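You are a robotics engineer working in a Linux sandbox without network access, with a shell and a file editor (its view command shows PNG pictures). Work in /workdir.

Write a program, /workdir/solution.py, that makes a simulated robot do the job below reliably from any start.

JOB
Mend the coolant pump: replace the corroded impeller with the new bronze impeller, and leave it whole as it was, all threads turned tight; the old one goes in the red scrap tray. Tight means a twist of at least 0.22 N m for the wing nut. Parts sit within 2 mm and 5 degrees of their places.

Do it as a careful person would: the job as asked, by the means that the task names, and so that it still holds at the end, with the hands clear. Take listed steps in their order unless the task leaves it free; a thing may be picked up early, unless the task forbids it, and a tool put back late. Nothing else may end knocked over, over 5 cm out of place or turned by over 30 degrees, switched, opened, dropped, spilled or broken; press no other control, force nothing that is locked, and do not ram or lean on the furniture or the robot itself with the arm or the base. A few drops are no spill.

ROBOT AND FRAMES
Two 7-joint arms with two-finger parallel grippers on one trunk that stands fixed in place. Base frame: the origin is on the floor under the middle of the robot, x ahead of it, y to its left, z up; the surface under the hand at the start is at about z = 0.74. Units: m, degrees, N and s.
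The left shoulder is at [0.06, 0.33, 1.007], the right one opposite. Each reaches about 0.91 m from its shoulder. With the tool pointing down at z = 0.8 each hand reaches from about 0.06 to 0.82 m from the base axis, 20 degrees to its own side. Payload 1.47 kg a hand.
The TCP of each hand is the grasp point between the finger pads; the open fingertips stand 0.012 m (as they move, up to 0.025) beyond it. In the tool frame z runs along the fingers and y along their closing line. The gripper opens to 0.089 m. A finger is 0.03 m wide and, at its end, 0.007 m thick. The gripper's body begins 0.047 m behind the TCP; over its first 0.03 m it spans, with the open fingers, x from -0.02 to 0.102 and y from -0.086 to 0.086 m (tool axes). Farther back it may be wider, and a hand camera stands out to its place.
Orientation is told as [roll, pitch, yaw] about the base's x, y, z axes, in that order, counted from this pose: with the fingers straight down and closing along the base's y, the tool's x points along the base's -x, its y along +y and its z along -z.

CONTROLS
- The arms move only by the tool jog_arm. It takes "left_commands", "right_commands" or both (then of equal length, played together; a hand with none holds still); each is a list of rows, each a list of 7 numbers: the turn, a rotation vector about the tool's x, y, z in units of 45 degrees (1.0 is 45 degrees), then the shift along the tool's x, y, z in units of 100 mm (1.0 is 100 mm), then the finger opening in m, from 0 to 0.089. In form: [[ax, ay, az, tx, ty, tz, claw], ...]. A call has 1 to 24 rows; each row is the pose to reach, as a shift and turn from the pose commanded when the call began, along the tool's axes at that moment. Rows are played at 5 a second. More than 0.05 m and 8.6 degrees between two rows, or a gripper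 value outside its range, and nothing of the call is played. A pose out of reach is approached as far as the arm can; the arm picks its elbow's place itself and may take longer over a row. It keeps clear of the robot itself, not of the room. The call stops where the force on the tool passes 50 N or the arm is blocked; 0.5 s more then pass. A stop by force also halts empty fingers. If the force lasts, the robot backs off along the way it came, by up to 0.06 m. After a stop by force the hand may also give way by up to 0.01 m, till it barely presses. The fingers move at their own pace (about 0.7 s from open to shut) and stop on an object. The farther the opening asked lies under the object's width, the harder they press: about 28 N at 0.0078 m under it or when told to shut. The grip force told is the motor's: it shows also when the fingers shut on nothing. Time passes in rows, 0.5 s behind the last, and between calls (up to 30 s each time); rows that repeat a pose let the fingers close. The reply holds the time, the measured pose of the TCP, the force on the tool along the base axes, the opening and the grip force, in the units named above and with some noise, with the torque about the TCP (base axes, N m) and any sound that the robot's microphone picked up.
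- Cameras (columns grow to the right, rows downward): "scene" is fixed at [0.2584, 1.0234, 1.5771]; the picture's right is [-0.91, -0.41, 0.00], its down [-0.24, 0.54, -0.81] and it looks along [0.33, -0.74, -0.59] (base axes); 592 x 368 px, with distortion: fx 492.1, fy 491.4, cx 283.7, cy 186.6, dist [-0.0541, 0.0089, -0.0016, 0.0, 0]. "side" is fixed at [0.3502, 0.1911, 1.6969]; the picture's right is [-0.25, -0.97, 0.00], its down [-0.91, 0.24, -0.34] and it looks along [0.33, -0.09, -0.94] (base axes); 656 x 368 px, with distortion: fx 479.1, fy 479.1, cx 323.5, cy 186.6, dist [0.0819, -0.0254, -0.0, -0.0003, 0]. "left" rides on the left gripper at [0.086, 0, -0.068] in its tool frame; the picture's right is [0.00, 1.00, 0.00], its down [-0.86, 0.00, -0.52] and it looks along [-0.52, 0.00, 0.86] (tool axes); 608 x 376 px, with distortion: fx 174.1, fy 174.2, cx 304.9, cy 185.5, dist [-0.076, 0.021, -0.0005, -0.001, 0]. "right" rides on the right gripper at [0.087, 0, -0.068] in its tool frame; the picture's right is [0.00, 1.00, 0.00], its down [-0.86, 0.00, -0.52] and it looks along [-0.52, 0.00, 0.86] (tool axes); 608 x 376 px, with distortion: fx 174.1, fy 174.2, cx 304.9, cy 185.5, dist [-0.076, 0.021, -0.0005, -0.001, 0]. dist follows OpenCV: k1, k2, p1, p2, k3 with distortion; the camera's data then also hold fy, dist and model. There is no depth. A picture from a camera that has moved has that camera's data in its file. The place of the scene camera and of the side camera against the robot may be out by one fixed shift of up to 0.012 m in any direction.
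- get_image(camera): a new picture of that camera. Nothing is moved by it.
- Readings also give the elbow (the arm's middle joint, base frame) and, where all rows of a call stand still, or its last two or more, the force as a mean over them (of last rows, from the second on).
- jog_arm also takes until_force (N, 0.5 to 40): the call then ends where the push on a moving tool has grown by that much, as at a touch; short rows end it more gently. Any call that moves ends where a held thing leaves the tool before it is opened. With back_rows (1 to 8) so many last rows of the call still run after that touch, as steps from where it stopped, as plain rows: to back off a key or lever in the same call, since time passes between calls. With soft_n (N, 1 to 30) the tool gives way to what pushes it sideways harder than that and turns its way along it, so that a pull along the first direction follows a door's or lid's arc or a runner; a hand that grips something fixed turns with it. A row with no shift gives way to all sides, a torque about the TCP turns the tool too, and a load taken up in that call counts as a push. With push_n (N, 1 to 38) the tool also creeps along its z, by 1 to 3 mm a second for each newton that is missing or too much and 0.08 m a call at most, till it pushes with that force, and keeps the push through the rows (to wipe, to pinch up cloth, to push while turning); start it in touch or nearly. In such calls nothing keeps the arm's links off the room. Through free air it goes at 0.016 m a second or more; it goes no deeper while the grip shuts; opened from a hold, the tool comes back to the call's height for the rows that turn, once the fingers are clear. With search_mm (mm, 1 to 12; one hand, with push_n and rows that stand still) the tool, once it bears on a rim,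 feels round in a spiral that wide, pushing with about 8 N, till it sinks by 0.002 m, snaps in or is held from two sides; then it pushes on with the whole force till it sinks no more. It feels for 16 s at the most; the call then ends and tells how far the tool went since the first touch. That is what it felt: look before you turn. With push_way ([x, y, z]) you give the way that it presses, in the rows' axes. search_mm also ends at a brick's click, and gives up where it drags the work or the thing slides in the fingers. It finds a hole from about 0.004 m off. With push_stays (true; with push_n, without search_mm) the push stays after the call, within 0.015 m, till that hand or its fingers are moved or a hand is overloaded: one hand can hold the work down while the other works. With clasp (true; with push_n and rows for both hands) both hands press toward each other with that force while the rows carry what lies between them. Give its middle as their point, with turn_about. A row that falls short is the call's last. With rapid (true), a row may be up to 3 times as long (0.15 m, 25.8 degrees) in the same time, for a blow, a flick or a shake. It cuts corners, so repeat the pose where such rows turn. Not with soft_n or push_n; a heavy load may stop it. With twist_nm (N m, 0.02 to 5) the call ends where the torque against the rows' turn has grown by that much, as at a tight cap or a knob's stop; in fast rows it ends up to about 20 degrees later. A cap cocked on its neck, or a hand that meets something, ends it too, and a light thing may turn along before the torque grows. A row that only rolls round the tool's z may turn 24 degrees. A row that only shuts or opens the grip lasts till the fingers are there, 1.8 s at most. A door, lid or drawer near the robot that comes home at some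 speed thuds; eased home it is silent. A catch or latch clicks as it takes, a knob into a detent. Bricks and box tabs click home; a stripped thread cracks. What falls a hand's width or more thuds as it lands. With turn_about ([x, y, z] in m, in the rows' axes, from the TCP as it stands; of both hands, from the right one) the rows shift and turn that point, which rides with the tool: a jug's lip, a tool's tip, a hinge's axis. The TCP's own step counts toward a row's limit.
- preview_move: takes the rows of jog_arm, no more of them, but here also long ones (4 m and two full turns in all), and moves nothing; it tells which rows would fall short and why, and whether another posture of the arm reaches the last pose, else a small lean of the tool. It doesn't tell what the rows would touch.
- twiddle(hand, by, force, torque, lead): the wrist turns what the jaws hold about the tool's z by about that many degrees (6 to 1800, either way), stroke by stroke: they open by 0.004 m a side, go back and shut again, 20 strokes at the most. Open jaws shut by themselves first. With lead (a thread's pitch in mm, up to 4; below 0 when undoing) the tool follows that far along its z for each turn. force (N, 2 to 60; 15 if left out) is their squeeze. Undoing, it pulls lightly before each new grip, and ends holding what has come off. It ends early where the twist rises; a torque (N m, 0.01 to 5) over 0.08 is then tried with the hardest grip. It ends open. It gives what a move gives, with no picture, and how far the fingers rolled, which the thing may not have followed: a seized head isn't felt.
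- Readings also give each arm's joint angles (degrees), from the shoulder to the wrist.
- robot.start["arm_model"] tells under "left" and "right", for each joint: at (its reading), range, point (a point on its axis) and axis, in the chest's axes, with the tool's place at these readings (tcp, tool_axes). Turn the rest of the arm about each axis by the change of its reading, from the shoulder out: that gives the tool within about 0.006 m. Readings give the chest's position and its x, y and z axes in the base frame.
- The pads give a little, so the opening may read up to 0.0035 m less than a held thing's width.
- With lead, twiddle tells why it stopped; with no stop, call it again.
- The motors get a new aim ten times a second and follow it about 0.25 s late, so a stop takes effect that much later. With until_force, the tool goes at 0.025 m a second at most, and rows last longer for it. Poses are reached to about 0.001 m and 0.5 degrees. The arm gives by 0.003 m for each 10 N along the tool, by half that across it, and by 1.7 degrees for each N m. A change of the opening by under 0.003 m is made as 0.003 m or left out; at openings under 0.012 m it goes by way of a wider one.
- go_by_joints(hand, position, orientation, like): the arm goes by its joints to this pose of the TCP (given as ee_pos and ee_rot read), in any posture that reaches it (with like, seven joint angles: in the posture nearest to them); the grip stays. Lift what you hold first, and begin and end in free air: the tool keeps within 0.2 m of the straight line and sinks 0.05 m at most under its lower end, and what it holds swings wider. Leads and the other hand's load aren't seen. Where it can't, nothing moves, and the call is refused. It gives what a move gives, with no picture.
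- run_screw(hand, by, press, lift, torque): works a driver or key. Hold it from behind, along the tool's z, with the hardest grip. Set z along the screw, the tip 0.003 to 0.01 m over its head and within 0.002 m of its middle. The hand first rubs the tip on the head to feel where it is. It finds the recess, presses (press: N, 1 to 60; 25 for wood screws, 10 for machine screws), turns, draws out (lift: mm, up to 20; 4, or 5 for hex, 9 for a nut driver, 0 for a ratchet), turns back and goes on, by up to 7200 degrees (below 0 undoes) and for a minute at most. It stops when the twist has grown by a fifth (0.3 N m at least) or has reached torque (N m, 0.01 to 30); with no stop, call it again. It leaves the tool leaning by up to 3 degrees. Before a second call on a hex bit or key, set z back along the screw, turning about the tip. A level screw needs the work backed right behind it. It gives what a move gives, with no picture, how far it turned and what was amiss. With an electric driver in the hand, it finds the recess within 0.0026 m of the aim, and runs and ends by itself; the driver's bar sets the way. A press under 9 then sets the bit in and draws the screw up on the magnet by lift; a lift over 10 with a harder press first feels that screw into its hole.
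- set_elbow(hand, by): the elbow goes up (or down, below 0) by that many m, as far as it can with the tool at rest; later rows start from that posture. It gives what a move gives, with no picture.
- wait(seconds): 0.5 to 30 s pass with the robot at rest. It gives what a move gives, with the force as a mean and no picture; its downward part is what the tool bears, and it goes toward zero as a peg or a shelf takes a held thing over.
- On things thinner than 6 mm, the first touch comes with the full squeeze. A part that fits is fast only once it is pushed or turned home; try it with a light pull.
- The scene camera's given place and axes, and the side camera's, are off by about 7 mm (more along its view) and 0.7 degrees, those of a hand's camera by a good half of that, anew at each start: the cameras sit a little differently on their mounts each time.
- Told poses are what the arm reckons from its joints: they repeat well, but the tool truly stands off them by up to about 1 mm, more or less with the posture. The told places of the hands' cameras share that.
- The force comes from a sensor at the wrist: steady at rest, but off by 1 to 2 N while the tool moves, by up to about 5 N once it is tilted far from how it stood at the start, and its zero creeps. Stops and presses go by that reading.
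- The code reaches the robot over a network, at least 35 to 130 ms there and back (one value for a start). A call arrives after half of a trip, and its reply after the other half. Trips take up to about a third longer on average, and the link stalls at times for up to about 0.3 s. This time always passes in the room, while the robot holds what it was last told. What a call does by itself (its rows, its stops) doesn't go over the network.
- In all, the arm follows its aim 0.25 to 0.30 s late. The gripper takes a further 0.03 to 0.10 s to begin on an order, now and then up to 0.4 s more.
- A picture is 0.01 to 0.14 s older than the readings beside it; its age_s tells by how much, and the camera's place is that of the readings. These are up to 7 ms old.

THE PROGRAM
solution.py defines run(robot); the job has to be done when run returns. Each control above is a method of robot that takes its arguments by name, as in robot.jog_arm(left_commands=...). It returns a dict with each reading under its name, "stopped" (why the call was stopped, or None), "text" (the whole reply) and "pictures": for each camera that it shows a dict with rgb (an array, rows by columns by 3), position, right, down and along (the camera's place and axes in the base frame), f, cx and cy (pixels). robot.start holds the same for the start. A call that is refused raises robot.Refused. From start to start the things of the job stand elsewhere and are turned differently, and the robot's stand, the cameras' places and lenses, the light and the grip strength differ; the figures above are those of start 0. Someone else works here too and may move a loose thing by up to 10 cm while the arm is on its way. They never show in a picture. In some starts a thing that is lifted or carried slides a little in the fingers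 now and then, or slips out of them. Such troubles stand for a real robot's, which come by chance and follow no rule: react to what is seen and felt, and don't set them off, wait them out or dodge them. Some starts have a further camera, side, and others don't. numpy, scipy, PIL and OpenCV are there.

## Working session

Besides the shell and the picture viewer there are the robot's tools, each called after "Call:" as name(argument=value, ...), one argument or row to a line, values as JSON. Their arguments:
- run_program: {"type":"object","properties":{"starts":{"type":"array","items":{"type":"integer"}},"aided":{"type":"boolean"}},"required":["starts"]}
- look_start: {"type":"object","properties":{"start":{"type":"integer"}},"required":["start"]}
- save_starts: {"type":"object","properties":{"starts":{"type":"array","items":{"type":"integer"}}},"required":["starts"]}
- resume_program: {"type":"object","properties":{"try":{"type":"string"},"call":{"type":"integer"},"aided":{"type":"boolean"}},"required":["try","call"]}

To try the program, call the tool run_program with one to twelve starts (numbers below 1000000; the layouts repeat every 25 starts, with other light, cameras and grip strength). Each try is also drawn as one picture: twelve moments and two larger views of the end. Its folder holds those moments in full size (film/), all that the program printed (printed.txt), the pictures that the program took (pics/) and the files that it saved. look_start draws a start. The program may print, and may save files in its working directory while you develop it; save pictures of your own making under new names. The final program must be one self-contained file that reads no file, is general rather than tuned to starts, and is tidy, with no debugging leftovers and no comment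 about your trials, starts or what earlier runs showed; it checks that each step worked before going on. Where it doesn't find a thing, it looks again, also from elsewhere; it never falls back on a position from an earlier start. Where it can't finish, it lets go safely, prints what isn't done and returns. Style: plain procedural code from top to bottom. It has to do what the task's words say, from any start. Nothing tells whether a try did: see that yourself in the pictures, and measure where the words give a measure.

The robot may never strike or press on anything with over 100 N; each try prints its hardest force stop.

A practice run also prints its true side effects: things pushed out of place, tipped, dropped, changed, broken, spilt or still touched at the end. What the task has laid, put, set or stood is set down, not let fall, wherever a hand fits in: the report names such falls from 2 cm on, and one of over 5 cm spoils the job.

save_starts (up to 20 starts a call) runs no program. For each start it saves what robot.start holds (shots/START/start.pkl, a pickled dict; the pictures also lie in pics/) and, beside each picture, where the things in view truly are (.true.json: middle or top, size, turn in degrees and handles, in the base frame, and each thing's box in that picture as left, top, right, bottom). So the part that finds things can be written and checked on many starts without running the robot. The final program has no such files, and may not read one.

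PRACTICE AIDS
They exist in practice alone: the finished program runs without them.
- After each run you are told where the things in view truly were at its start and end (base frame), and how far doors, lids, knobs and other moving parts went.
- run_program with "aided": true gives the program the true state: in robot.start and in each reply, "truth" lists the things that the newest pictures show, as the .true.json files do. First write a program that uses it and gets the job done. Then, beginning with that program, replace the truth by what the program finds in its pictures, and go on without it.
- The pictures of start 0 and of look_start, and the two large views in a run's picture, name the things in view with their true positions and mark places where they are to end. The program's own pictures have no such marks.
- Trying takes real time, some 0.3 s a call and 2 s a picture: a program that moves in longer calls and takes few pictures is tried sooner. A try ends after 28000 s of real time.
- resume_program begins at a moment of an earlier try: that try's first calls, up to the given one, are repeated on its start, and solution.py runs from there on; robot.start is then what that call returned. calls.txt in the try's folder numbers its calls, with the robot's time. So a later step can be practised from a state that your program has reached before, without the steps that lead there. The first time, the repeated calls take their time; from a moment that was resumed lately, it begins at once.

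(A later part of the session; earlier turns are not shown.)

```bash
cd /workdir; mkdir -p v; cat > tools_sum.py <<'E'
import json,glob,pickle,os,numpy as np
for s in range(40):
    th={}
    L=[]
    for f in sorted(glob.glob(f'shots/{s}/pics/*.true.json')):
        for t in json.load(open(f))['things']:
            k=(t['name'],tuple(t.get('centre',t.get('top'))))
            th[k]=t
    d=pickle.load(open(f'shots/{s}/start.pkl','rb'))
    print('---',s,list(d['pictures']),d['left_ee_pos'],d['right_ee_pos'],d['left_ee_rot'], d['chest position'])
    if s<27:
      for k,t in sorted(th.items()):
        print('   ',k,t['size'],t['yaw'],t.get('foot_top_z'))
E
python3 tools_sum.py
python3 -c "
from PIL import Image
im=Image.open('shots/0/pics/000_side.png'); im.crop((80,0,460,260)).resize((1520,1040),Image.LANCZOS).save('v/a.png')
im=Image.open('shots/0/pics/000_scene.png'); im.crop((50,90,350,320)).resize((1500,1150),Image.LANCZOS).save('v/b.png')
"
```

```text
--- 0 ['scene', 'right', 'left', 'side'] [0.4017, 0.2318, 1.0824] [0.3795, -0.0954, 1.1111] [0.1, -0.2, 0.1] [0.0, 0.0001, 1.0068]
    ('bronze impeller', (0.712, 0.372, 0.754)) [0.08, 0.08, 0.029] -107.0 [0.74, 0.769]
    ('corroded impeller', (0.66, 0.13, 0.797)) [0.08, 0.08, 0.029] -90.0 [0.783, 0.812]
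    ('pump cover', (0.671, 0.13, 0.824)) [0.14, 0.135, 0.04] -90.0 [0.804, 0.844]
    ('scrap', (0.677, -0.083, 0.744)) [0.134, 0.134] -102.0 None
    ('wing nut', (0.627, 0.073, 0.822)) [0.039, 0.016, 0.02] -90.0 [0.812, 0.832]
    ('wing nut', (0.627, 0.187, 0.822)) [0.039, 0.016, 0.02] -90.0 [0.812, 0.832]
    ('wing nut', (0.726, 0.13, 0.822)) [0.039, 0.016, 0.02] -90.0 [0.812, 0.832]
--- 1 ['scene', 'right', 'left', 'side'] [0.3411, 0.1934, 1.1077] [0.3845, -0.0745, 1.0817] [-0.1, 0.1, 0.1] [0.0001, -0.0001, 1.0071]
    ('bronze impeller', (0.637, 0.302, 0.754)) [0.08, 0.08, 0.029] -11.0 [0.74, 0.769]
    ('corroded impeller', (0.66, 0.13, 0.797)) [0.08, 0.08, 0.029] -90.0 [0.783, 0.812]
    ('pump cover', (0.671, 0.13, 0.824)) [0.14, 0.135, 0.04] -90.0 [0.804, 0.844]
    ('red scrap tray', (0.589, -0.033, 0.755)) [0.14, 0.14, 0.03] -83.0 [0.74, 0.77]
    ('scrap', (0.589, -0.033, 0.744)) [0.134, 0.134] -83.0 None
    ('wing nut', (0.627, 0.073, 0.822)) [0.039, 0.016, 0.02] -90.0 [0.812, 0.832]
    ('wing nut', (0.627, 0.187, 0.822)) [0.039, 0.016, 0.02] -90.0 [0.812, 0.832]
    ('wing nut', (0.726, 0.13, 0.822)) [0.039, 0.016, 0.02] -90.0 [0.812, 0.832]
--- 2 ['scene', 'right', 'left', 'side'] [0.44, 0.1429, 1.0514] [0.4202, -0.1936, 1.0381] [0.0, 0.0, 0.0] [0.0001, -0.0001, 1.0073]
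    ('bronze impeller', (0.612, 0.16, 0.754)) [0.08, 0.08, 0.029] -44.0 [0.74, 0.769]
    ('corroded impeller', (0.61, -0.02, 0.797)) [0.08, 0.08, 0.029] -90.0 [0.783, 0.812]
    ('pump cover', (0.622, -0.02, 0.824)) [0.14, 0.135, 0.04] -90.0 [0.804, 0.844]
    ('red scrap tray', (0.71, -0.244, 0.755)) [0.14, 0.14, 0.03] -96.0 [0.74, 0.77]
    ('scrap', (0.71, -0.244, 0.744)) [0.134, 0.134] -96.0 None
    ('wing nut', (0.577, -0.077, 0.822)) [0.039, 0.016, 0.02] -90.0 [0.812, 0.832]
    ('wing nut', (0.577, 0.037, 0.822)) [0.039, 0.016, 0.02] -90.0 [0.812, 0.832]
    ('wing nut', (0.676, -0.02, 0.822)) [0.039, 0.016, 0.02] -90.0 [0.812, 0.832]
--- 3 ['scene', 'right', 'left', 'side'] [0.3705, 0.1271, 1.0922] [0.3889, -0.2504, 1.0884] [0.0, 0.0, 0.1] [-0.0001, 0.0002, 1.007]
    ('bronze impeller', (0.527, 0.133, 0.754)) [0.08, 0.08, 0.029] -95.0 [0.74, 0.769]
    ('corroded impeller', (0.66, -0.07, 0.797)) [0.08, 0.08, 0.029] -90.0 [0.783, 0.812]
    ('pump cover', (0.672, -0.07, 0.824)) [0.14, 0.135, 0.04] -90.0 [0.804, 0.844]
    ('scrap', (0.688, -0.251, 0.744)) [0.134, 0.134] -95.0 None
    ('wing nut', (0.627, -0.127, 0.822)) [0.039, 0.016, 0.02] -90.0 [0.812, 0.832]
    ('wing nut', (0.627, -0.013, 0.822)) [0.039, 0.016, 0.02] -90.0 [0.812, 0.832]
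    ('wing nut', (0.726, -0.07, 0.822)) [0.039, 0.016, 0.02] -90.0 [0.812, 0.832]
--- 4 ['scene', 'right', 'left', 'side'] [0.3823, 0.0868, 1.125] [0.37, -0.2785, 1.0899] [0.0, 0.0, 0.0] [-0.0002, -0.0002, 1.0071]
    ('bronze impeller', (0.737, -0.015, 0.754)) [0.08, 0.08, 0.029] -109.0 [0.74, 0.769]
    ('corroded impeller', (0.61, -0.07, 0.797)) [0.08, 0.08, 0.029] -90.0 [0.783, 0.812]
    ('pump cover', (0.622, -0.07, 0.824)) [0.14, 0.135, 0.04] -90.0 [0.804, 0.844]
    ('red scrap tray', (0.638, -0.288, 0.755)) [0.14, 0.14, 0.03] -114.0 [0.74, 0.77]
    ('scrap', (0.638, -0.288, 0.744)) [0.134, 0.134] -114.0 None
    ('wing nut', (0.577, -0.127, 0.822)) [0.039, 0.016, 0.02] -90.0 [0.812, 0.832]
    ('wing nut', (0.577, -0.013, 0.822)) [0.039, 0.016, 0.02] -90.0 [0.812, 0.832]
    ('wing nut', (0.676, -0.07, 0.822)) [0.039, 0.016, 0.02] -90.0 [0.812, 0.832]
--- 5 ['scene', 'right', 'left', 'side'] [0.426, 0.1793, 1.0239] [0.3641, -0.1439, 1.0932] [0.1, 0.1, 0.0] [-0.0001, -0.0001, 1.0071]
    ('bronze impeller', (0.706, 0.14, 0.754)) [0.08, 0.08, 0.029] -150.0 [0.74, 0.769]
    ('corroded impeller', (0.66, -0.02, 0.797)) [0.08, 0.08, 0.029] -90.0 [0.783, 0.812]
    ('pump cover', (0.672, -0.02, 0.824)) [0.14, 0.135, 0.04] -90.0 [0.804, 0.844]
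    ('scrap', (0.681, -0.258, 0.744)) [0.134, 0.134] -78.0 None
    ('wing nut', (0.627, -0.077, 0.822)) [0.039, 0.016, 0.02] -90.0 [0.812, 0.832]
    ('wing nut', (0.627, 0.037, 0.822)) [0.039, 0.016, 0.02] -90.0 [0.812, 0.832]
    ('wing nut', (0.726, -0.02, 0.822)) [0.039, 0.016, 0.02] -90.0 [0.812, 0.832]
--- 6 ['scene', 'right', 'left', 'side'] [0.3784, 0.1003, 1.0946] [0.4299, -0.2525, 1.1211] [0.0, 0.0, 0.1] [-0.0, 0.0001, 1.0069]
    ('bronze impeller', (0.725, -0.04, 0.754)) [0.08, 0.08, 0.029] -110.0 [0.74, 0.769]
    ('corroded impeller', (0.61, -0.02, 0.797)) [0.08, 0.08, 0.029] -90.0 [0.783, 0.812]
    ('pump cover', (0.622, -0.02, 0.824)) [0.14, 0.135, 0.04] -90.0 [0.804, 0.844]
    ('red scrap tray', (0.612, -0.251, 0.755)) [0.14, 0.14, 0.03] -101.0 [0.74, 0.77]
    ('scrap', (0.612, -0.251, 0.744)) [0.134, 0.134] -101.0 None
    ('wing nut', (0.577, -0.077, 0.822)) [0.039, 0.016, 0.02] -90.0 [0.812, 0.832]
    ('wing nut', (0.577, 0.037, 0.822)) [0.039, 0.016, 0.02] -90.0 [0.812, 0.832]
    ('wing nut', (0.676, -0.02, 0.822)) [0.039, 0.016, 0.02] -90.0 [0.812, 0.832]
--- 7 ['scene', 'right', 'left', 'side'] [0.4267, 0.1791, 1.023] [0.4275, -0.1771, 1.0568] [0.0, 0.0, 0.1] [0.0, -0.0, 1.0069]
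    ('bronze impeller', (0.68, 0.21, 0.754)) [0.08, 0.08, 0.029] -72.0 [0.74, 0.769]
    ('corroded impeller', (0.61, 0.08, 0.797)) [0.08, 0.08, 0.029] -90.0 [0.783, 0.812]
    ('pump cover', (0.621, 0.08, 0.824)) [0.14, 0.135, 0.04] -90.0 [0.804, 0.844]
    ('red scrap tray', (0.607, -0.238, 0.755)) [0.14, 0.14, 0.03] -67.0 [0.74, 0.77]
    ('scrap', (0.607, -0.238, 0.744)) [0.134, 0.134] -67.0 None
    ('wing nut', (0.577, 0.023, 0.822)) [0.039, 0.016, 0.02] -90.0 [0.812, 0.832]
    ('wing nut', (0.577, 0.137, 0.822)) [0.039, 0.016, 0.02] -90.0 [0.812, 0.832]
    ('wing nut', (0.676, 0.08, 0.822)) [0.039, 0.016, 0.02] -90.0 [0.812, 0.832]
--- 8 ['scene', 'right', 'left', 'side'] [0.3495, 0.1769, 1.1252] [0.4412, -0.1397, 1.0379] [0.0, 0.0, 0.1] [-0.0002, 0.0, 1.0071]
    ('bronze impeller', (0.423, 0.23, 0.754)) [0.08, 0.08, 0.029] 29.0 [0.74, 0.769]
    ('corroded impeller', (0.61, 0.08, 0.797)) [0.08, 0.08, 0.029] -90.0 [0.783, 0.812]
    ('pump cover', (0.621, 0.08, 0.824)) [0.14, 0.135, 0.04] -90.0 [0.804, 0.844]
    ('red scrap tray', (0.64, -0.2, 0.755)) [0.14, 0.14, 0.03] -81.0 [0.74, 0.77]
    ('scrap', (0.64, -0.2, 0.744)) [0.134, 0.134] -81.0 None
    ('wing nut', (0.577, 0.023, 0.822)) [0.039, 0.016, 0.02] -90.0 [0.812, 0.832]
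    ('wing nut', (0.577, 0.137, 0.822)) [0.039, 0.016, 0.02] -90.0 [0.812, 0.832]
    ('wing nut', (0.676, 0.08, 0.822)) [0.039, 0.016, 0.02] -90.0 [0.812, 0.832]
--- 9 ['scene', 'right', 'left', 'side'] [0.3651, 0.1417, 1.1112] [0.4351, -0.158, 1.072] [0.0, 0.0, 0.1] [-0.0001, 0.0001, 1.0069]
    ('bronze impeller', (0.59, 0.204, 0.754)) [0.08, 0.08, 0.029] -75.0 [0.74, 0.769]
    ('corroded impeller', (0.61, 0.03, 0.797)) [0.08, 0.08, 0.029] -90.0 [0.783, 0.812]
    ('pump cover', (0.621, 0.03, 0.824)) [0.14, 0.135, 0.04] -90.0 [0.804, 0.844]
    ('red scrap tray', (0.651, -0.287, 0.755)) [0.14, 0.14, 0.03] -79.0 [0.74, 0.77]
    ('scrap', (0.651, -0.287, 0.744)) [0.134, 0.134] -79.0 None
    ('wing nut', (0.577, -0.027, 0.822)) [0.039, 0.016, 0.02] -90.0 [0.812, 0.832]
    ('wing nut', (0.577, 0.087, 0.822)) [0.039, 0.016, 0.02] -90.0 [0.812, 0.832]
    ('wing nut', (0.676, 0.03, 0.822)) [0.039, 0.016, 0.02] -90.0 [0.812, 0.832]
--- 10 ['scene', 'right', 'left', 'side'] [0.3833, 0.079, 1.0665] [0.3542, -0.1672, 1.0992] [0.0, 0.0, 0.0] [-0.0, 0.0001, 1.007]
    ('bronze impeller', (0.595, 0.103, 0.754)) [0.08, 0.08, 0.029] 59.0 [0.74, 0.769]
    ('corroded impeller', (0.61, -0.07, 0.797)) [0.08, 0.08, 0.029] -90.0 [0.783, 0.812]
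    ('pump cover', (0.621, -0.07, 0.824)) [0.14, 0.135, 0.04] -90.0 [0.804, 0.844]
    ('red scrap tray', (0.601, -0.283, 0.755)) [0.14, 0.14, 0.03] -62.0 [0.74, 0.77]
    ('scrap', (0.601, -0.283, 0.744)) [0.134, 0.134] -62.0 None
    ('wing nut', (0.577, -0.127, 0.822)) [0.039, 0.016, 0.02] -90.0 [0.812, 0.832]
    ('wing nut', (0.577, -0.013, 0.822)) [0.039, 0.016, 0.02] -90.0 [0.812, 0.832]
    ('wing nut', (0.676, -0.07, 0.822)) [0.039, 0.016, 0.02] -90.0 [0.812, 0.832]
--- 11 ['scene', 'right', 'left', 'side'] [0.3414, 0.1928, 1.1275] [0.3667, -0.1369, 1.1246] [0.1, 0.0, -0.3] [0.0, 0.0, 1.0071]
    ('bronze impeller', (0.71, 0.232, 0.754)) [0.08, 0.08, 0.029] 53.0 [0.74, 0.769]
    ('corroded impeller', (0.61, 0.08, 0.797)) [0.08, 0.08, 0.029] -90.0 [0.783, 0.812]
    ('pump cover', (0.621, 0.08, 0.824)) [0.14, 0.135, 0.04] -90.0 [0.804, 0.844]
    ('red scrap tray', (0.534, -0.203, 0.755)) [0.14, 0.14, 0.03] -105.0 [0.74, 0.77]
    ('scrap', (0.534, -0.203, 0.744)) [0.134, 0.134] -105.0 None
    ('wing nut', (0.577, 0.023, 0.822)) [0.039, 0.016, 0.02] -90.0 [0.812, 0.832]
    ('wing nut', (0.577, 0.137, 0.822)) [0.039, 0.016, 0.02] -90.0 [0.812, 0.832]
    ('wing nut', (0.676, 0.08, 0.822)) [0.039, 0.016, 0.02] -90.0 [0.812, 0.832]
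--- 12 ['scene', 'right', 'left', 'side'] [0.3461, 0.1835, 1.1269] [0.3781, -0.1017, 1.0627] [0.0, 0.1, 0.1] [-0.0, 0.0, 1.007]
    ('bronze impeller', (0.816, 0.27, 0.754)) [0.08, 0.08, 0.029] -81.0 [0.74, 0.769]
    ('corroded impeller', (0.66, 0.08, 0.797)) [0.08, 0.08, 0.029] -90.0 [0.783, 0.812]
    ('pump cover', (0.671, 0.08, 0.824)) [0.14, 0.135, 0.04] -90.0 [0.804, 0.844]
    ('red scrap tray', (0.556, -0.115, 0.755)) [0.14, 0.14, 0.03] -61.0 [0.74, 0.77]
    ('scrap', (0.556, -0.115, 0.744)) [0.134, 0.134] -61.0 None
    ('wing nut', (0.627, 0.023, 0.822)) [0.039, 0.016, 0.02] -90.0 [0.812, 0.832]
    ('wing nut', (0.627, 0.137, 0.822)) [0.039, 0.016, 0.02] -90.0 [0.812, 0.832]
    ('wing nut', (0.726, 0.08, 0.822)) [0.039, 0.016, 0.02] -90.0 [0.812, 0.832]
--- 13 ['scene', 'right', 'left', 'side'] [0.3638, 0.1451, 1.1221] [0.3776, -0.104, 1.0987] [0.0, 0.0, 0.1] [-0.0002, -0.0, 1.007]
    ('bronze impeller', (0.63, 0.234, 0.754)) [0.08, 0.08, 0.029] 111.0 [0.74, 0.769]
    ('corroded impeller', (0.61, 0.03, 0.797)) [0.08, 0.08, 0.029] -90.0 [0.783, 0.812]
    ('pump cover', (0.621, 0.03, 0.824)) [0.14, 0.135, 0.04] -90.0 [0.804, 0.844]
    ('red scrap tray', (0.508, -0.192, 0.755)) [0.14, 0.14, 0.03] -84.0 [0.74, 0.77]
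    ('scrap', (0.508, -0.192, 0.744)) [0.134, 0.134] -84.0 None
    ('wing nut', (0.577, -0.027, 0.822)) [0.039, 0.016, 0.02] -90.0 [0.812, 0.832]
    ('wing nut', (0.577, 0.087, 0.822)) [0.039, 0.016, 0.02] -90.0 [0.812, 0.832]
    ('wing nut', (0.676, 0.03, 0.822)) [0.039, 0.016, 0.02] -90.0 [0.812, 0.832]
--- 14 ['scene', 'right', 'left', 'side'] [0.3557, 0.164, 1.0925] [0.4186, -0.197, 1.0818] [0.0, -0.1, 0.0] [0.0001, -0.0001, 1.0069]
    ('bronze impeller', (0.763, 0.211, 0.754)) [0.08, 0.08, 0.029] 147.0 [0.74, 0.769]
    ('corroded impeller', (0.66, 0.03, 0.797)) [0.08, 0.08, 0.029] -90.0 [0.783, 0.812]
    ('pump cover', (0.671, 0.03, 0.824)) [0.14, 0.135, 0.04] -90.0 [0.804, 0.844]
    ('red scrap tray', (0.61, -0.188, 0.755)) [0.14, 0.14, 0.03] -83.0 [0.74, 0.77]
    ('scrap', (0.61, -0.188, 0.744)) [0.134, 0.134] -83.0 None
    ('wing nut', (0.627, -0.027, 0.822)) [0.039, 0.016, 0.02] -90.0 [0.812, 0.832]
    ('wing nut', (0.627, 0.087, 0.822)) [0.039, 0.016, 0.02] -90.0 [0.812, 0.832]
    ('wing nut', (0.726, 0.03, 0.822)) [0.039, 0.016, 0.02] -90.0 [0.812, 0.832]
--- 15 ['scene', 'right', 'left', 'side'] [0.3823, 0.2605, 1.0984] [0.3805, -0.0924, 1.0898] [0.0, -0.2, 0.0] [0.0001, -0.0, 1.0069]
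    ('bronze impeller', (0.476, 0.366, 0.754)) [0.08, 0.08, 0.029] -99.0 [0.74, 0.769]
    ('corroded impeller', (0.61, 0.13, 0.797)) [0.08, 0.08, 0.029] -90.0 [0.783, 0.812]
    ('pump cover', (0.621, 0.13, 0.824)) [0.14, 0.135, 0.04] -90.0 [0.804, 0.844]
    ('red scrap tray', (0.539, -0.156, 0.755)) [0.14, 0.14, 0.03] -75.0 [0.74, 0.77]
    ('scrap', (0.539, -0.156, 0.744)) [0.134, 0.134] -75.0 None
    ('wing nut', (0.577, 0.073, 0.822)) [0.039, 0.016, 0.02] -90.0 [0.812, 0.832]
    ('wing nut', (0.577, 0.187, 0.822)) [0.039, 0.016, 0.02] -90.0 [0.812, 0.832]
    ('wing nut', (0.676, 0.13, 0.822)) [0.039, 0.016, 0.02] -90.0 [0.812, 0.832]
--- 16 ['scene', 'right', 'left', 'side'] [0.4332, 0.1652, 1.0562] [0.5348, -0.2862, 1.0199] [0.0, -0.1, 0.1] [0.0001, -0.0, 1.007]
    ('bronze impeller', (0.766, 0.278, 0.754)) [0.08, 0.08, 0.029] 38.0 [0.74, 0.769]
    ('corroded impeller', (0.61, -0.02, 0.797)) [0.08, 0.08, 0.029] -90.0 [0.783, 0.812]
    ('pump cover', (0.622, -0.02, 0.824)) [0.14, 0.135, 0.04] -90.0 [0.804, 0.844]
    ('red scrap tray', (0.6, -0.287, 0.755)) [0.14, 0.14, 0.03] -121.0 [0.74, 0.77]
    ('scrap', (0.6, -0.287, 0.744)) [0.134, 0.134] -121.0 None
    ('wing nut', (0.577, -0.077, 0.822)) [0.039, 0.016, 0.02] -90.0 [0.812, 0.832]
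    ('wing nut', (0.577, 0.037, 0.822)) [0.039, 0.016, 0.02] -90.0 [0.812, 0.832]
    ('wing nut', (0.676, -0.02, 0.822)) [0.039, 0.016, 0.02] -90.0 [0.812, 0.832]
--- 17 ['scene', 'right', 'left', 'side'] [0.431, 0.1682, 1.0438] [0.4274, -0.1777, 1.0583] [0.0, 0.0, 0.0] [0.0, 0.0, 1.0071]
    ('bronze impeller', (0.596, 0.279, 0.754)) [0.08, 0.08, 0.029] -94.0 [0.74, 0.769]
    ('corroded impeller', (0.61, 0.03, 0.797)) [0.08, 0.08, 0.029] -90.0 [0.783, 0.812]
    ('pump cover', (0.621, 0.03, 0.824)) [0.14, 0.135, 0.04] -90.0 [0.804, 0.844]
    ('red scrap tray', (0.527, -0.212, 0.755)) [0.14, 0.14, 0.03] -117.0 [0.74, 0.77]
    ('scrap', (0.527, -0.212, 0.744)) [0.134, 0.134] -117.0 None
    ('wing nut', (0.577, -0.027, 0.822)) [0.039, 0.016, 0.02] -90.0 [0.812, 0.832]
    ('wing nut', (0.577, 0.087, 0.822)) [0.039, 0.016, 0.02] -90.0 [0.812, 0.832]
    ('wing nut', (0.676, 0.03, 0.822)) [0.039, 0.016, 0.02] -90.0 [0.812, 0.832]
--- 18 ['scene', 'right', 'left', 'side'] [0.3781, 0.1008, 1.1106] [0.4052, -0.2233, 1.0583] [0.0, 0.0, 0.0] [-0.0, 0.0002, 1.007]
    ('bronze impeller', (0.516, 0.033, 0.754)) [0.08, 0.08, 0.029] 150.0 [0.74, 0.769]
    ('corroded impeller', (0.66, -0.07, 0.797)) [0.08, 0.08, 0.029] -90.0 [0.783, 0.812]
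    ('pump cover', (0.672, -0.07, 0.824)) [0.14, 0.135, 0.04] -90.0 [0.804, 0.844]
    ('red scrap tray', (0.683, -0.389, 0.755)) [0.14, 0.14, 0.03] -76.0 [0.74, 0.77]
    ('scrap', (0.683, -0.389, 0.744)) [0.134, 0.134] -76.0 None
    ('wing nut', (0.627, -0.127, 0.822)) [0.039, 0.016, 0.02] -90.0 [0.812, 0.832]
    ('wing nut', (0.627, -0.013, 0.822)) [0.039, 0.016, 0.02] -90.0 [0.812, 0.832]
    ('wing nut', (0.726, -0.07, 0.822)) [0.039, 0.016, 0.02] -90.0 [0.812, 0.832]
--- 19 ['scene', 'right', 'left', 'side'] [0.364, 0.1439, 1.1111] [0.3734, -0.1186, 1.0741] [0.0, 0.0, 0.0] [-0.0001, -0.0, 1.007]
    ('bronze impeller', (0.62, 0.199, 0.754)) [0.08, 0.08, 0.029] -10.0 [0.74, 0.769]
    ('corroded impeller', (0.61, 0.03, 0.797)) [0.08, 0.08, 0.029] -90.0 [0.783, 0.812]
    ('pump cover', (0.621, 0.03, 0.824)) [0.14, 0.135, 0.04] -90.0 [0.804, 0.844]
    ('scrap', (0.647, -0.266, 0.744)) [0.134, 0.134] -100.0 None
    ('wing nut', (0.577, -0.027, 0.822)) [0.039, 0.016, 0.02] -90.0 [0.812, 0.832]
    ('wing nut', (0.577, 0.087, 0.822)) [0.039, 0.016, 0.02] -90.0 [0.812, 0.832]
    ('wing nut', (0.676, 0.03, 0.822)) [0.039, 0.016, 0.02] -90.0 [0.812, 0.832]
--- 20 ['scene', 'right', 'left', 'side'] [0.3865, 0.2548, 1.1149] [0.3682, -0.1329, 1.0836] [0.0, 0.0, 0.0] [0.0001, -0.0001, 1.007]
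    ('bronze impeller', (0.431, 0.208, 0.754)) [0.08, 0.08, 0.029] -109.0 [0.74, 0.769]
    ('corroded impeller', (0.61, 0.08, 0.797)) [0.08, 0.08, 0.029] -90.0 [0.783, 0.812]
    ('pump cover', (0.621, 0.08, 0.824)) [0.14, 0.135, 0.04] -90.0 [0.804, 0.844]
    ('scrap', (0.672, -0.222, 0.744)) [0.134, 0.134] -92.0 None
    ('wing nut', (0.577, 0.023, 0.822)) [0.039, 0.016, 0.02] -90.0 [0.812, 0.832]
    ('wing nut', (0.577, 0.137, 0.822)) [0.039, 0.016, 0.02] -90.0 [0.812, 0.832]
    ('wing nut', (0.676, 0.08, 0.822)) [0.039, 0.016, 0.02] -90.0 [0.812, 0.832]
--- 21 ['scene', 'right', 'left', 'side'] [0.373, 0.1196, 1.0724] [0.5588, -0.3513, 1.0352] [0.0, 0.0, 0.0] [-0.0001, -0.0001, 1.0071]
    ('bronze impeller', (0.474, 0.015, 0.754)) [0.08, 0.08, 0.029] -19.0 [0.74, 0.769]
    ('corroded impeller', (0.61, -0.02, 0.797)) [0.08, 0.08, 0.029] -90.0 [0.783, 0.812]
    ('pump cover', (0.621, -0.02, 0.824)) [0.14, 0.135, 0.04] -90.0 [0.804, 0.844]
    ('red scrap tray', (0.61, -0.238, 0.755)) [0.14, 0.14, 0.03] -55.0 [0.74, 0.77]
    ('scrap', (0.61, -0.238, 0.744)) [0.134, 0.134] -55.0 None
    ('wing nut', (0.577, -0.077, 0.822)) [0.039, 0.016, 0.02] -90.0 [0.812, 0.832]
    ('wing nut', (0.577, 0.037, 0.822)) [0.039, 0.016, 0.02] -90.0 [0.812, 0.832]
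    ('wing nut', (0.676, -0.02, 0.822)) [0.039, 0.016, 0.02] -90.0 [0.812, 0.832]
--- 22 ['scene', 'right', 'left', 'side'] [0.3667, 0.1381, 1.1212] [0.4146, -0.2068, 1.0372] [0.0, 0.0, 0.1] [0.0001, -0.0001, 1.0069]
    ('bronze impeller', (0.614, 0.125, 0.754)) [0.08, 0.08, 0.029] -105.0 [0.74, 0.769]
    ('corroded impeller', (0.66, -0.07, 0.797)) [0.08, 0.08, 0.029] -90.0 [0.783, 0.812]
    ('pump cover', (0.672, -0.07, 0.824)) [0.14, 0.135, 0.04] -90.0 [0.804, 0.844]
    ('red scrap tray', (0.671, -0.372, 0.755)) [0.14, 0.14, 0.03] -101.0 [0.74, 0.77]
    ('scrap', (0.671, -0.372, 0.744)) [0.134, 0.134] -101.0 None
    ('wing nut', (0.627, -0.127, 0.822)) [0.039, 0.016, 0.02] -90.0 [0.812, 0.832]
    ('wing nut', (0.627, -0.013, 0.822)) [0.039, 0.016, 0.02] -90.0 [0.812, 0.832]
    ('wing nut', (0.726, -0.07, 0.822)) [0.039, 0.016, 0.02] -90.0 [0.812, 0.832]
--- 23 ['scene', 'right', 'left', 'side'] [0.392, 0.2461, 1.0528] [0.3802, -0.0934, 1.1102] [0.0, 0.0, 0.0] [0.0003, 0.0001, 1.0071]
    ('bronze impeller', (0.508, 0.199, 0.754)) [0.08, 0.08, 0.029] -121.0 [0.74, 0.769]
    ('corroded impeller', (0.61, 0.08, 0.797)) [0.08, 0.08, 0.029] -90.0 [0.783, 0.812]
    ('pump cover', (0.621, 0.08, 0.824)) [0.14, 0.135, 0.04] -90.0 [0.804, 0.844]
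    ('scrap', (0.696, -0.2, 0.744)) [0.134, 0.134] -71.0 None
    ('wing nut', (0.577, 0.023, 0.822)) [0.039, 0.016, 0.02] -90.0 [0.812, 0.832]
    ('wing nut', (0.577, 0.137, 0.822)) [0.039, 0.016, 0.02] -90.0 [0.812, 0.832]
    ('wing nut', (0.676, 0.08, 0.822)) [0.039, 0.016, 0.02] -90.0 [0.812, 0.832]
--- 24 ['scene', 'right', 'left', 'side'] [0.3564, 0.1647, 1.1203] [0.4431, -0.1331, 1.0346] [-0.1, -0.1, 0.4] [0.0, -0.0001, 1.007]
    ('bronze impeller', (0.672, 0.3, 0.754)) [0.08, 0.08, 0.029] 103.0 [0.74, 0.769]
    ('corroded impeller', (0.61, 0.08, 0.797)) [0.08, 0.08, 0.029] -90.0 [0.783, 0.812]
    ('pump cover', (0.621, 0.08, 0.824)) [0.14, 0.135, 0.04] -90.0 [0.804, 0.844]
    ('red scrap tray', (0.531, -0.19, 0.755)) [0.14, 0.14, 0.03] -53.0 [0.74, 0.77]
    ('scrap', (0.531, -0.19, 0.744)) [0.134, 0.134] -53.0 None
    ('wing nut', (0.577, 0.023, 0.822)) [0.039, 0.016, 0.02] -90.0 [0.812, 0.832]
    ('wing nut', (0.577, 0.137, 0.822)) [0.039, 0.016, 0.02] -90.0 [0.812, 0.832]
    ('wing nut', (0.676, 0.08, 0.822)) [0.039, 0.016, 0.02] -90.0 [0.812, 0.832]
--- 25 ['scene', 'right', 'left', 'side'] [0.4021, 0.2288, 1.0338] [0.4987, -0.0856, 1.0324] [0.0, 0.0, 0.1] [0.0002, -0.0003, 1.0071]
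    ('bronze impeller', (0.711, 0.372, 0.754)) [0.08, 0.08, 0.029] -107.0 [0.74, 0.769]
    ('corroded impeller', (0.66, 0.13, 0.797)) [0.08, 0.08, 0.029] -90.0 [0.783, 0.812]
    ('pump cover', (0.671, 0.13, 0.824)) [0.14, 0.135, 0.04] -90.0 [0.804, 0.844]
    ('red scrap tray', (0.677, -0.083, 0.755)) [0.14, 0.14, 0.03] -102.0 [0.74, 0.77]
    ('scrap', (0.677, -0.083, 0.744)) [0.134, 0.134] -102.0 None
    ('wing nut', (0.627, 0.073, 0.822)) [0.039, 0.016, 0.02] -90.0 [0.812, 0.832]
    ('wing nut', (0.627, 0.187, 0.822)) [0.039, 0.016, 0.02] -90.0 [0.812, 0.832]
    ('wing nut', (0.726, 0.13, 0.822)) [0.039, 0.016, 0.02] -90.0 [0.812, 0.832]
--- 26 ['scene', 'right', 'left', 'side'] [0.4411, 0.33, 1.0681] [0.442, -0.1356, 1.0457] [0.0, -0.1, 0.0] [0.0001, 0.0, 1.0069]
    ('bronze impeller', (0.637, 0.302, 0.754)) [0.08, 0.08, 0.029] -11.0 [0.74, 0.769]
    ('corroded impeller', (0.66, 0.13, 0.797)) [0.08, 0.08, 0.029] -90.0 [0.783, 0.812]
    ('pump cover', (0.671, 0.13, 0.824)) [0.14, 0.135, 0.04] -90.0 [0.804, 0.844]
    ('red scrap tray', (0.589, -0.033, 0.755)) [0.14, 0.14, 0.03] -83.0 [0.74, 0.77]
    ('scrap', (0.589, -0.033, 0.744)) [0.134, 0.134] -83.0 None
    ('wing nut', (0.627, 0.073, 0.822)) [0.039, 0.016, 0.02] -90.0 [0.812, 0.832]
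    ('wing nut', (0.627, 0.187, 0.822)) [0.039, 0.016, 0.02] -90.0 [0.812, 0.832]
    ('wing nut', (0.726, 0.13, 0.822)) [0.039, 0.016, 0.02] -90.0 [0.812, 0.832]
--- 27 ['scene', 'right', 'left', 'side'] [0.3651, 0.1417, 1.0877] [0.4304, -0.1708, 1.0369] [-0.1, -0.1, 0.1] [0.0001, 0.0002, 1.007]
--- 28 ['scene', 'right', 'left', 'side'] [0.4408, 0.1395, 1.0585] [0.3348, -0.2032, 1.1281] [0.0, 0.1, 0.0] [-0.0002, 0.0002, 1.007]
--- 29 ['scene', 'right', 'left', 'side'] [0.4565, 0.0768, 1.0209] [0.3846, -0.2572, 1.1117] [0.0, 0.0, 0.0] [-0.0001, -0.0, 1.0069]
--- 30 ['scene', 'right', 'left', 'side'] [0.4198, 0.1958, 1.049] [0.4315, -0.1675, 1.0257] [0.0, -0.1, 0.1] [0.0001, 0.0, 1.0069]
--- 31 ['scene', 'right', 'left', 'side'] [0.4347, 0.1598, 1.0278] [0.426, -0.179, 1.0237] [0.0, 0.1, 0.0] [-0.0001, 0.0, 1.0069]
--- 32 ['scene', 'right', 'left', 'side'] [0.3921, 0.2454, 1.0546] [0.4254, -0.1831, 1.0271] [0.0, 0.0, 0.0] [0.0, -0.0001, 1.0071]
--- 33 ['scene', 'right', 'left', 'side'] [0.3845, 0.2574, 1.0949] [0.3774, -0.1038, 1.1249] [0.0, -0.1, 0.1] [-0.0001, 0.0, 1.007]
--- 34 ['scene', 'right', 'left', 'side'] [0.4366, 0.154, 1.0625] [0.3717, -0.1251, 1.0977] [0.0, 0.0, 0.0] [-0.0002, 0.0001, 1.0069]
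--- 35 ['scene', 'right', 'left', 'side'] [0.4369, 0.1527, 1.0348] [0.3881, -0.2517, 1.0584] [0.0, 0.0, 0.1] [0.0002, -0.0001, 1.007]
--- 36 ['scene', 'right', 'left', 'side'] [0.3512, 0.1729, 1.0961] [0.4274, -0.1775, 1.0568] [0.0, 0.0, 0.1] [0.0, -0.0001, 1.007]
--- 37 ['scene', 'right', 'left', 'side'] [0.3487, 0.1783, 1.1194] [0.501, -0.0938, 1.0276] [-0.1, -0.1, 0.3] [0.0003, -0.0, 1.0071]
--- 38 ['scene', 'right', 'left', 'side'] [0.3684, 0.1327, 1.1203] [0.3735, -0.1167, 1.0736] [0.1, 0.1, 0.1] [0.0001, -0.0, 1.0068]
--- 39 ['scene', 'right', 'left', 'side'] [0.4029, 0.2276, 1.0497] [0.361, -0.15, 1.1061] [0.0, 0.0, 0.1] [-0.0, 0.0, 1.007]
```

View /workdir/v/a.png

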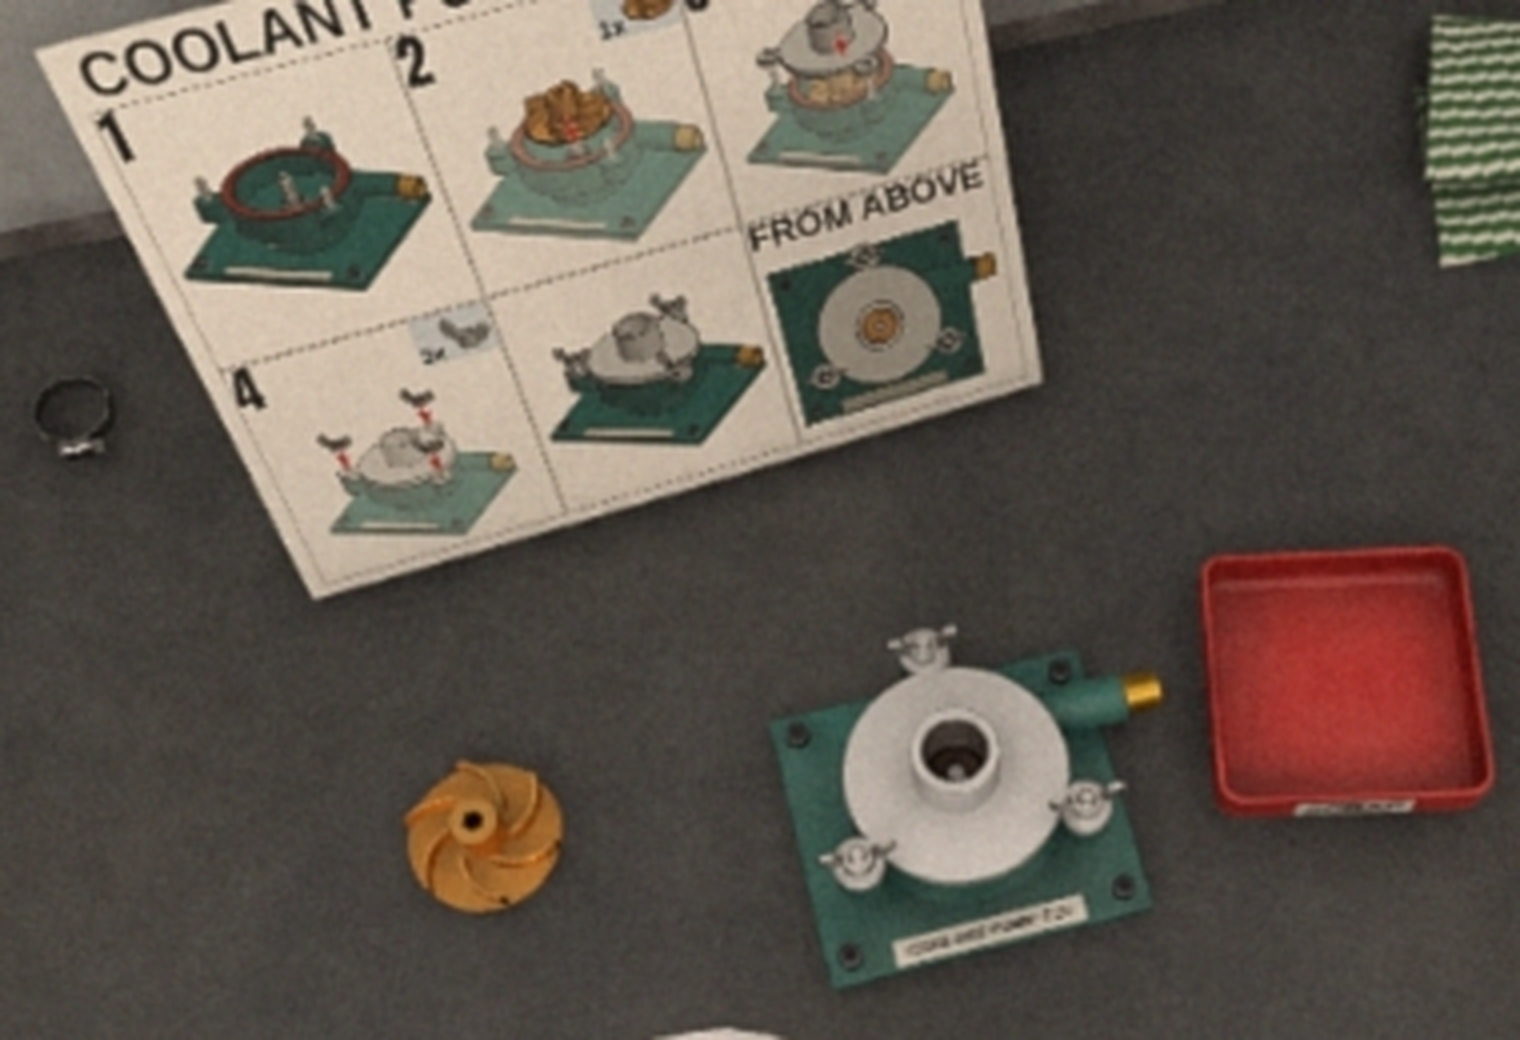

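View /workdir/v/b.png

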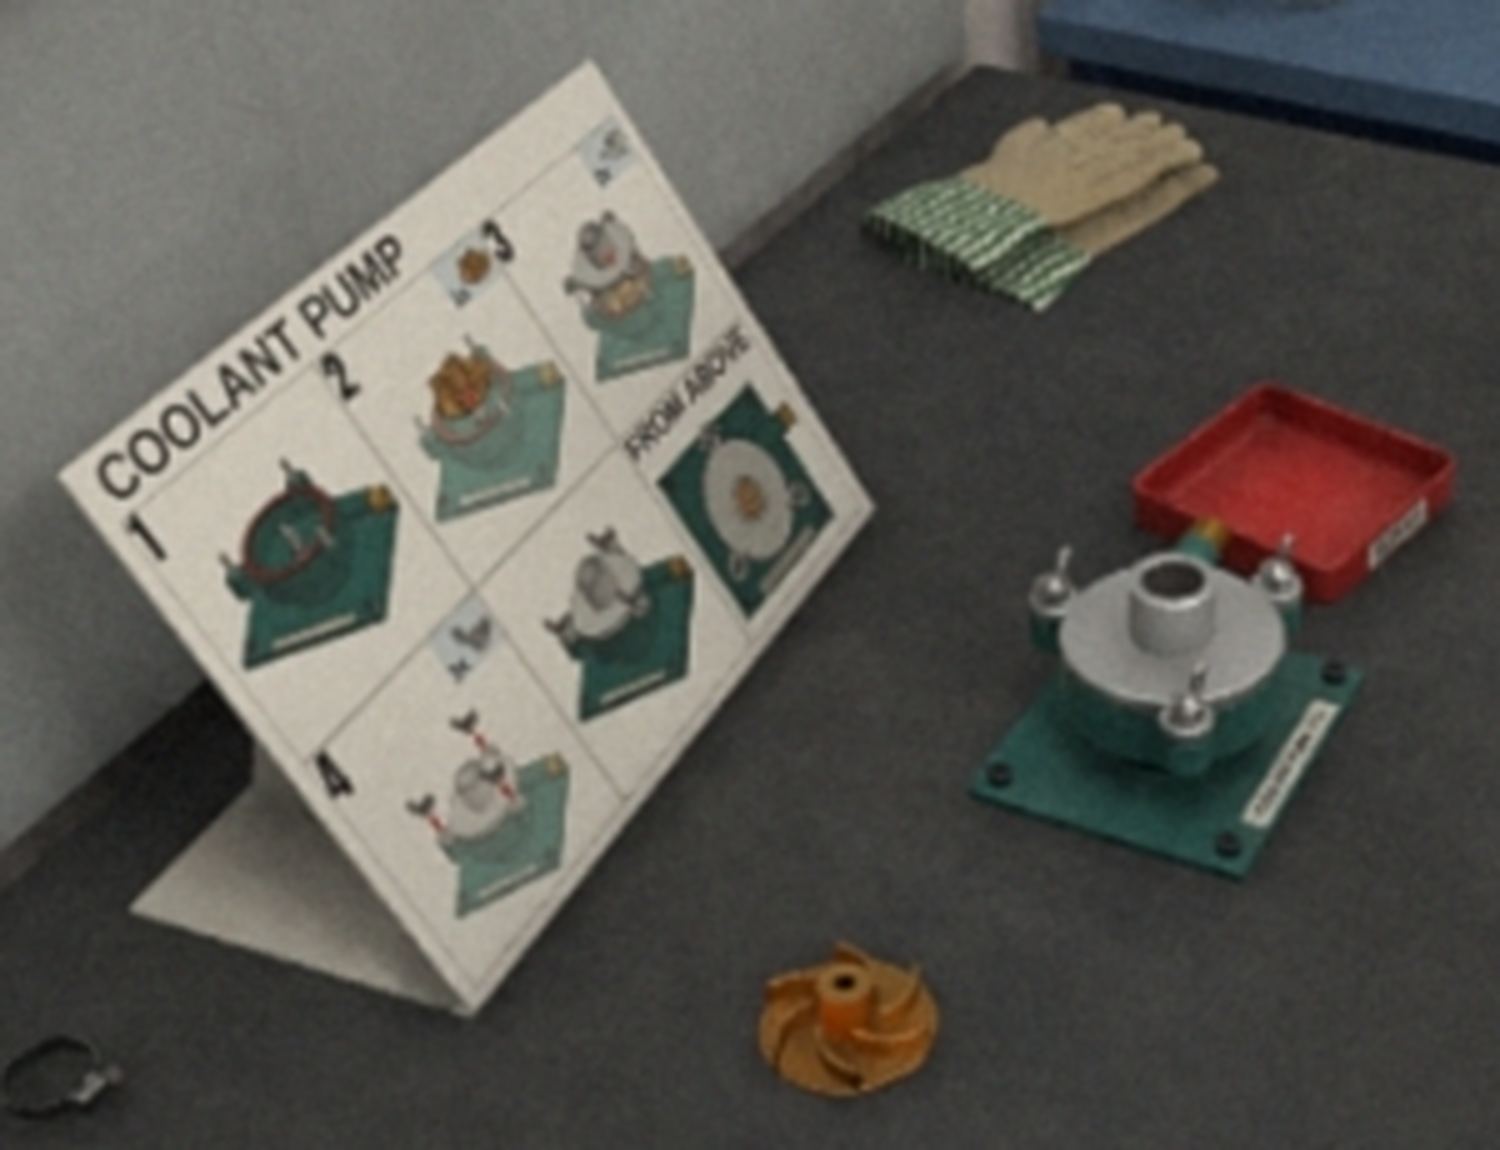

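```bash
cd /workdir; cat > mont.py <<'E'
import sys
from PIL import Image, ImageDraw
def mont(files,out,cols=3,scale=1.0,crop=None,labels=None):
    ims=[Image.open(f).convert('RGB') if isinstance(f,str) else Image.fromarray(f) for f in files]
    if crop: ims=[i.crop(crop) for i in ims]
    if scale!=1: ims=[i.resize((int(i.width*scale),int(i.height*scale)),Image.BICUBIC) for i in ims]
    w=max(i.width for i in ims);h=max(i.height for i in ims)
    rows=(len(ims)+cols-1)//cols
    M=Image.new('RGB',(w*cols,h*rows))
    for k,i in enumerate(ims):
        M.paste(i,((k%cols)*w,(k//cols)*h))
        ImageDraw.Draw(M).text(((k%cols)*w+3,(k//cols)*h+3),labels[k] if labels else (files[k][-30:] if isinstance(files[k],str) else str(k)),fill=(255,255,0))
    M.save(out)
E
python3 -c "
from mont import mont
mont([f'shots/{s}/pics/000_side.png' for s in range(1,13)],'v/a.png',3,0.9)
mont([f'shots/{s}/pics/000_side.png' for s in range(13,25)],'v/b.png',3,0.9)
mont([f'shots/{s}/pics/000_scene.png' for s in range(1,13)],'v/c.png',3,0.9)
"
```

```text
(no output)
```

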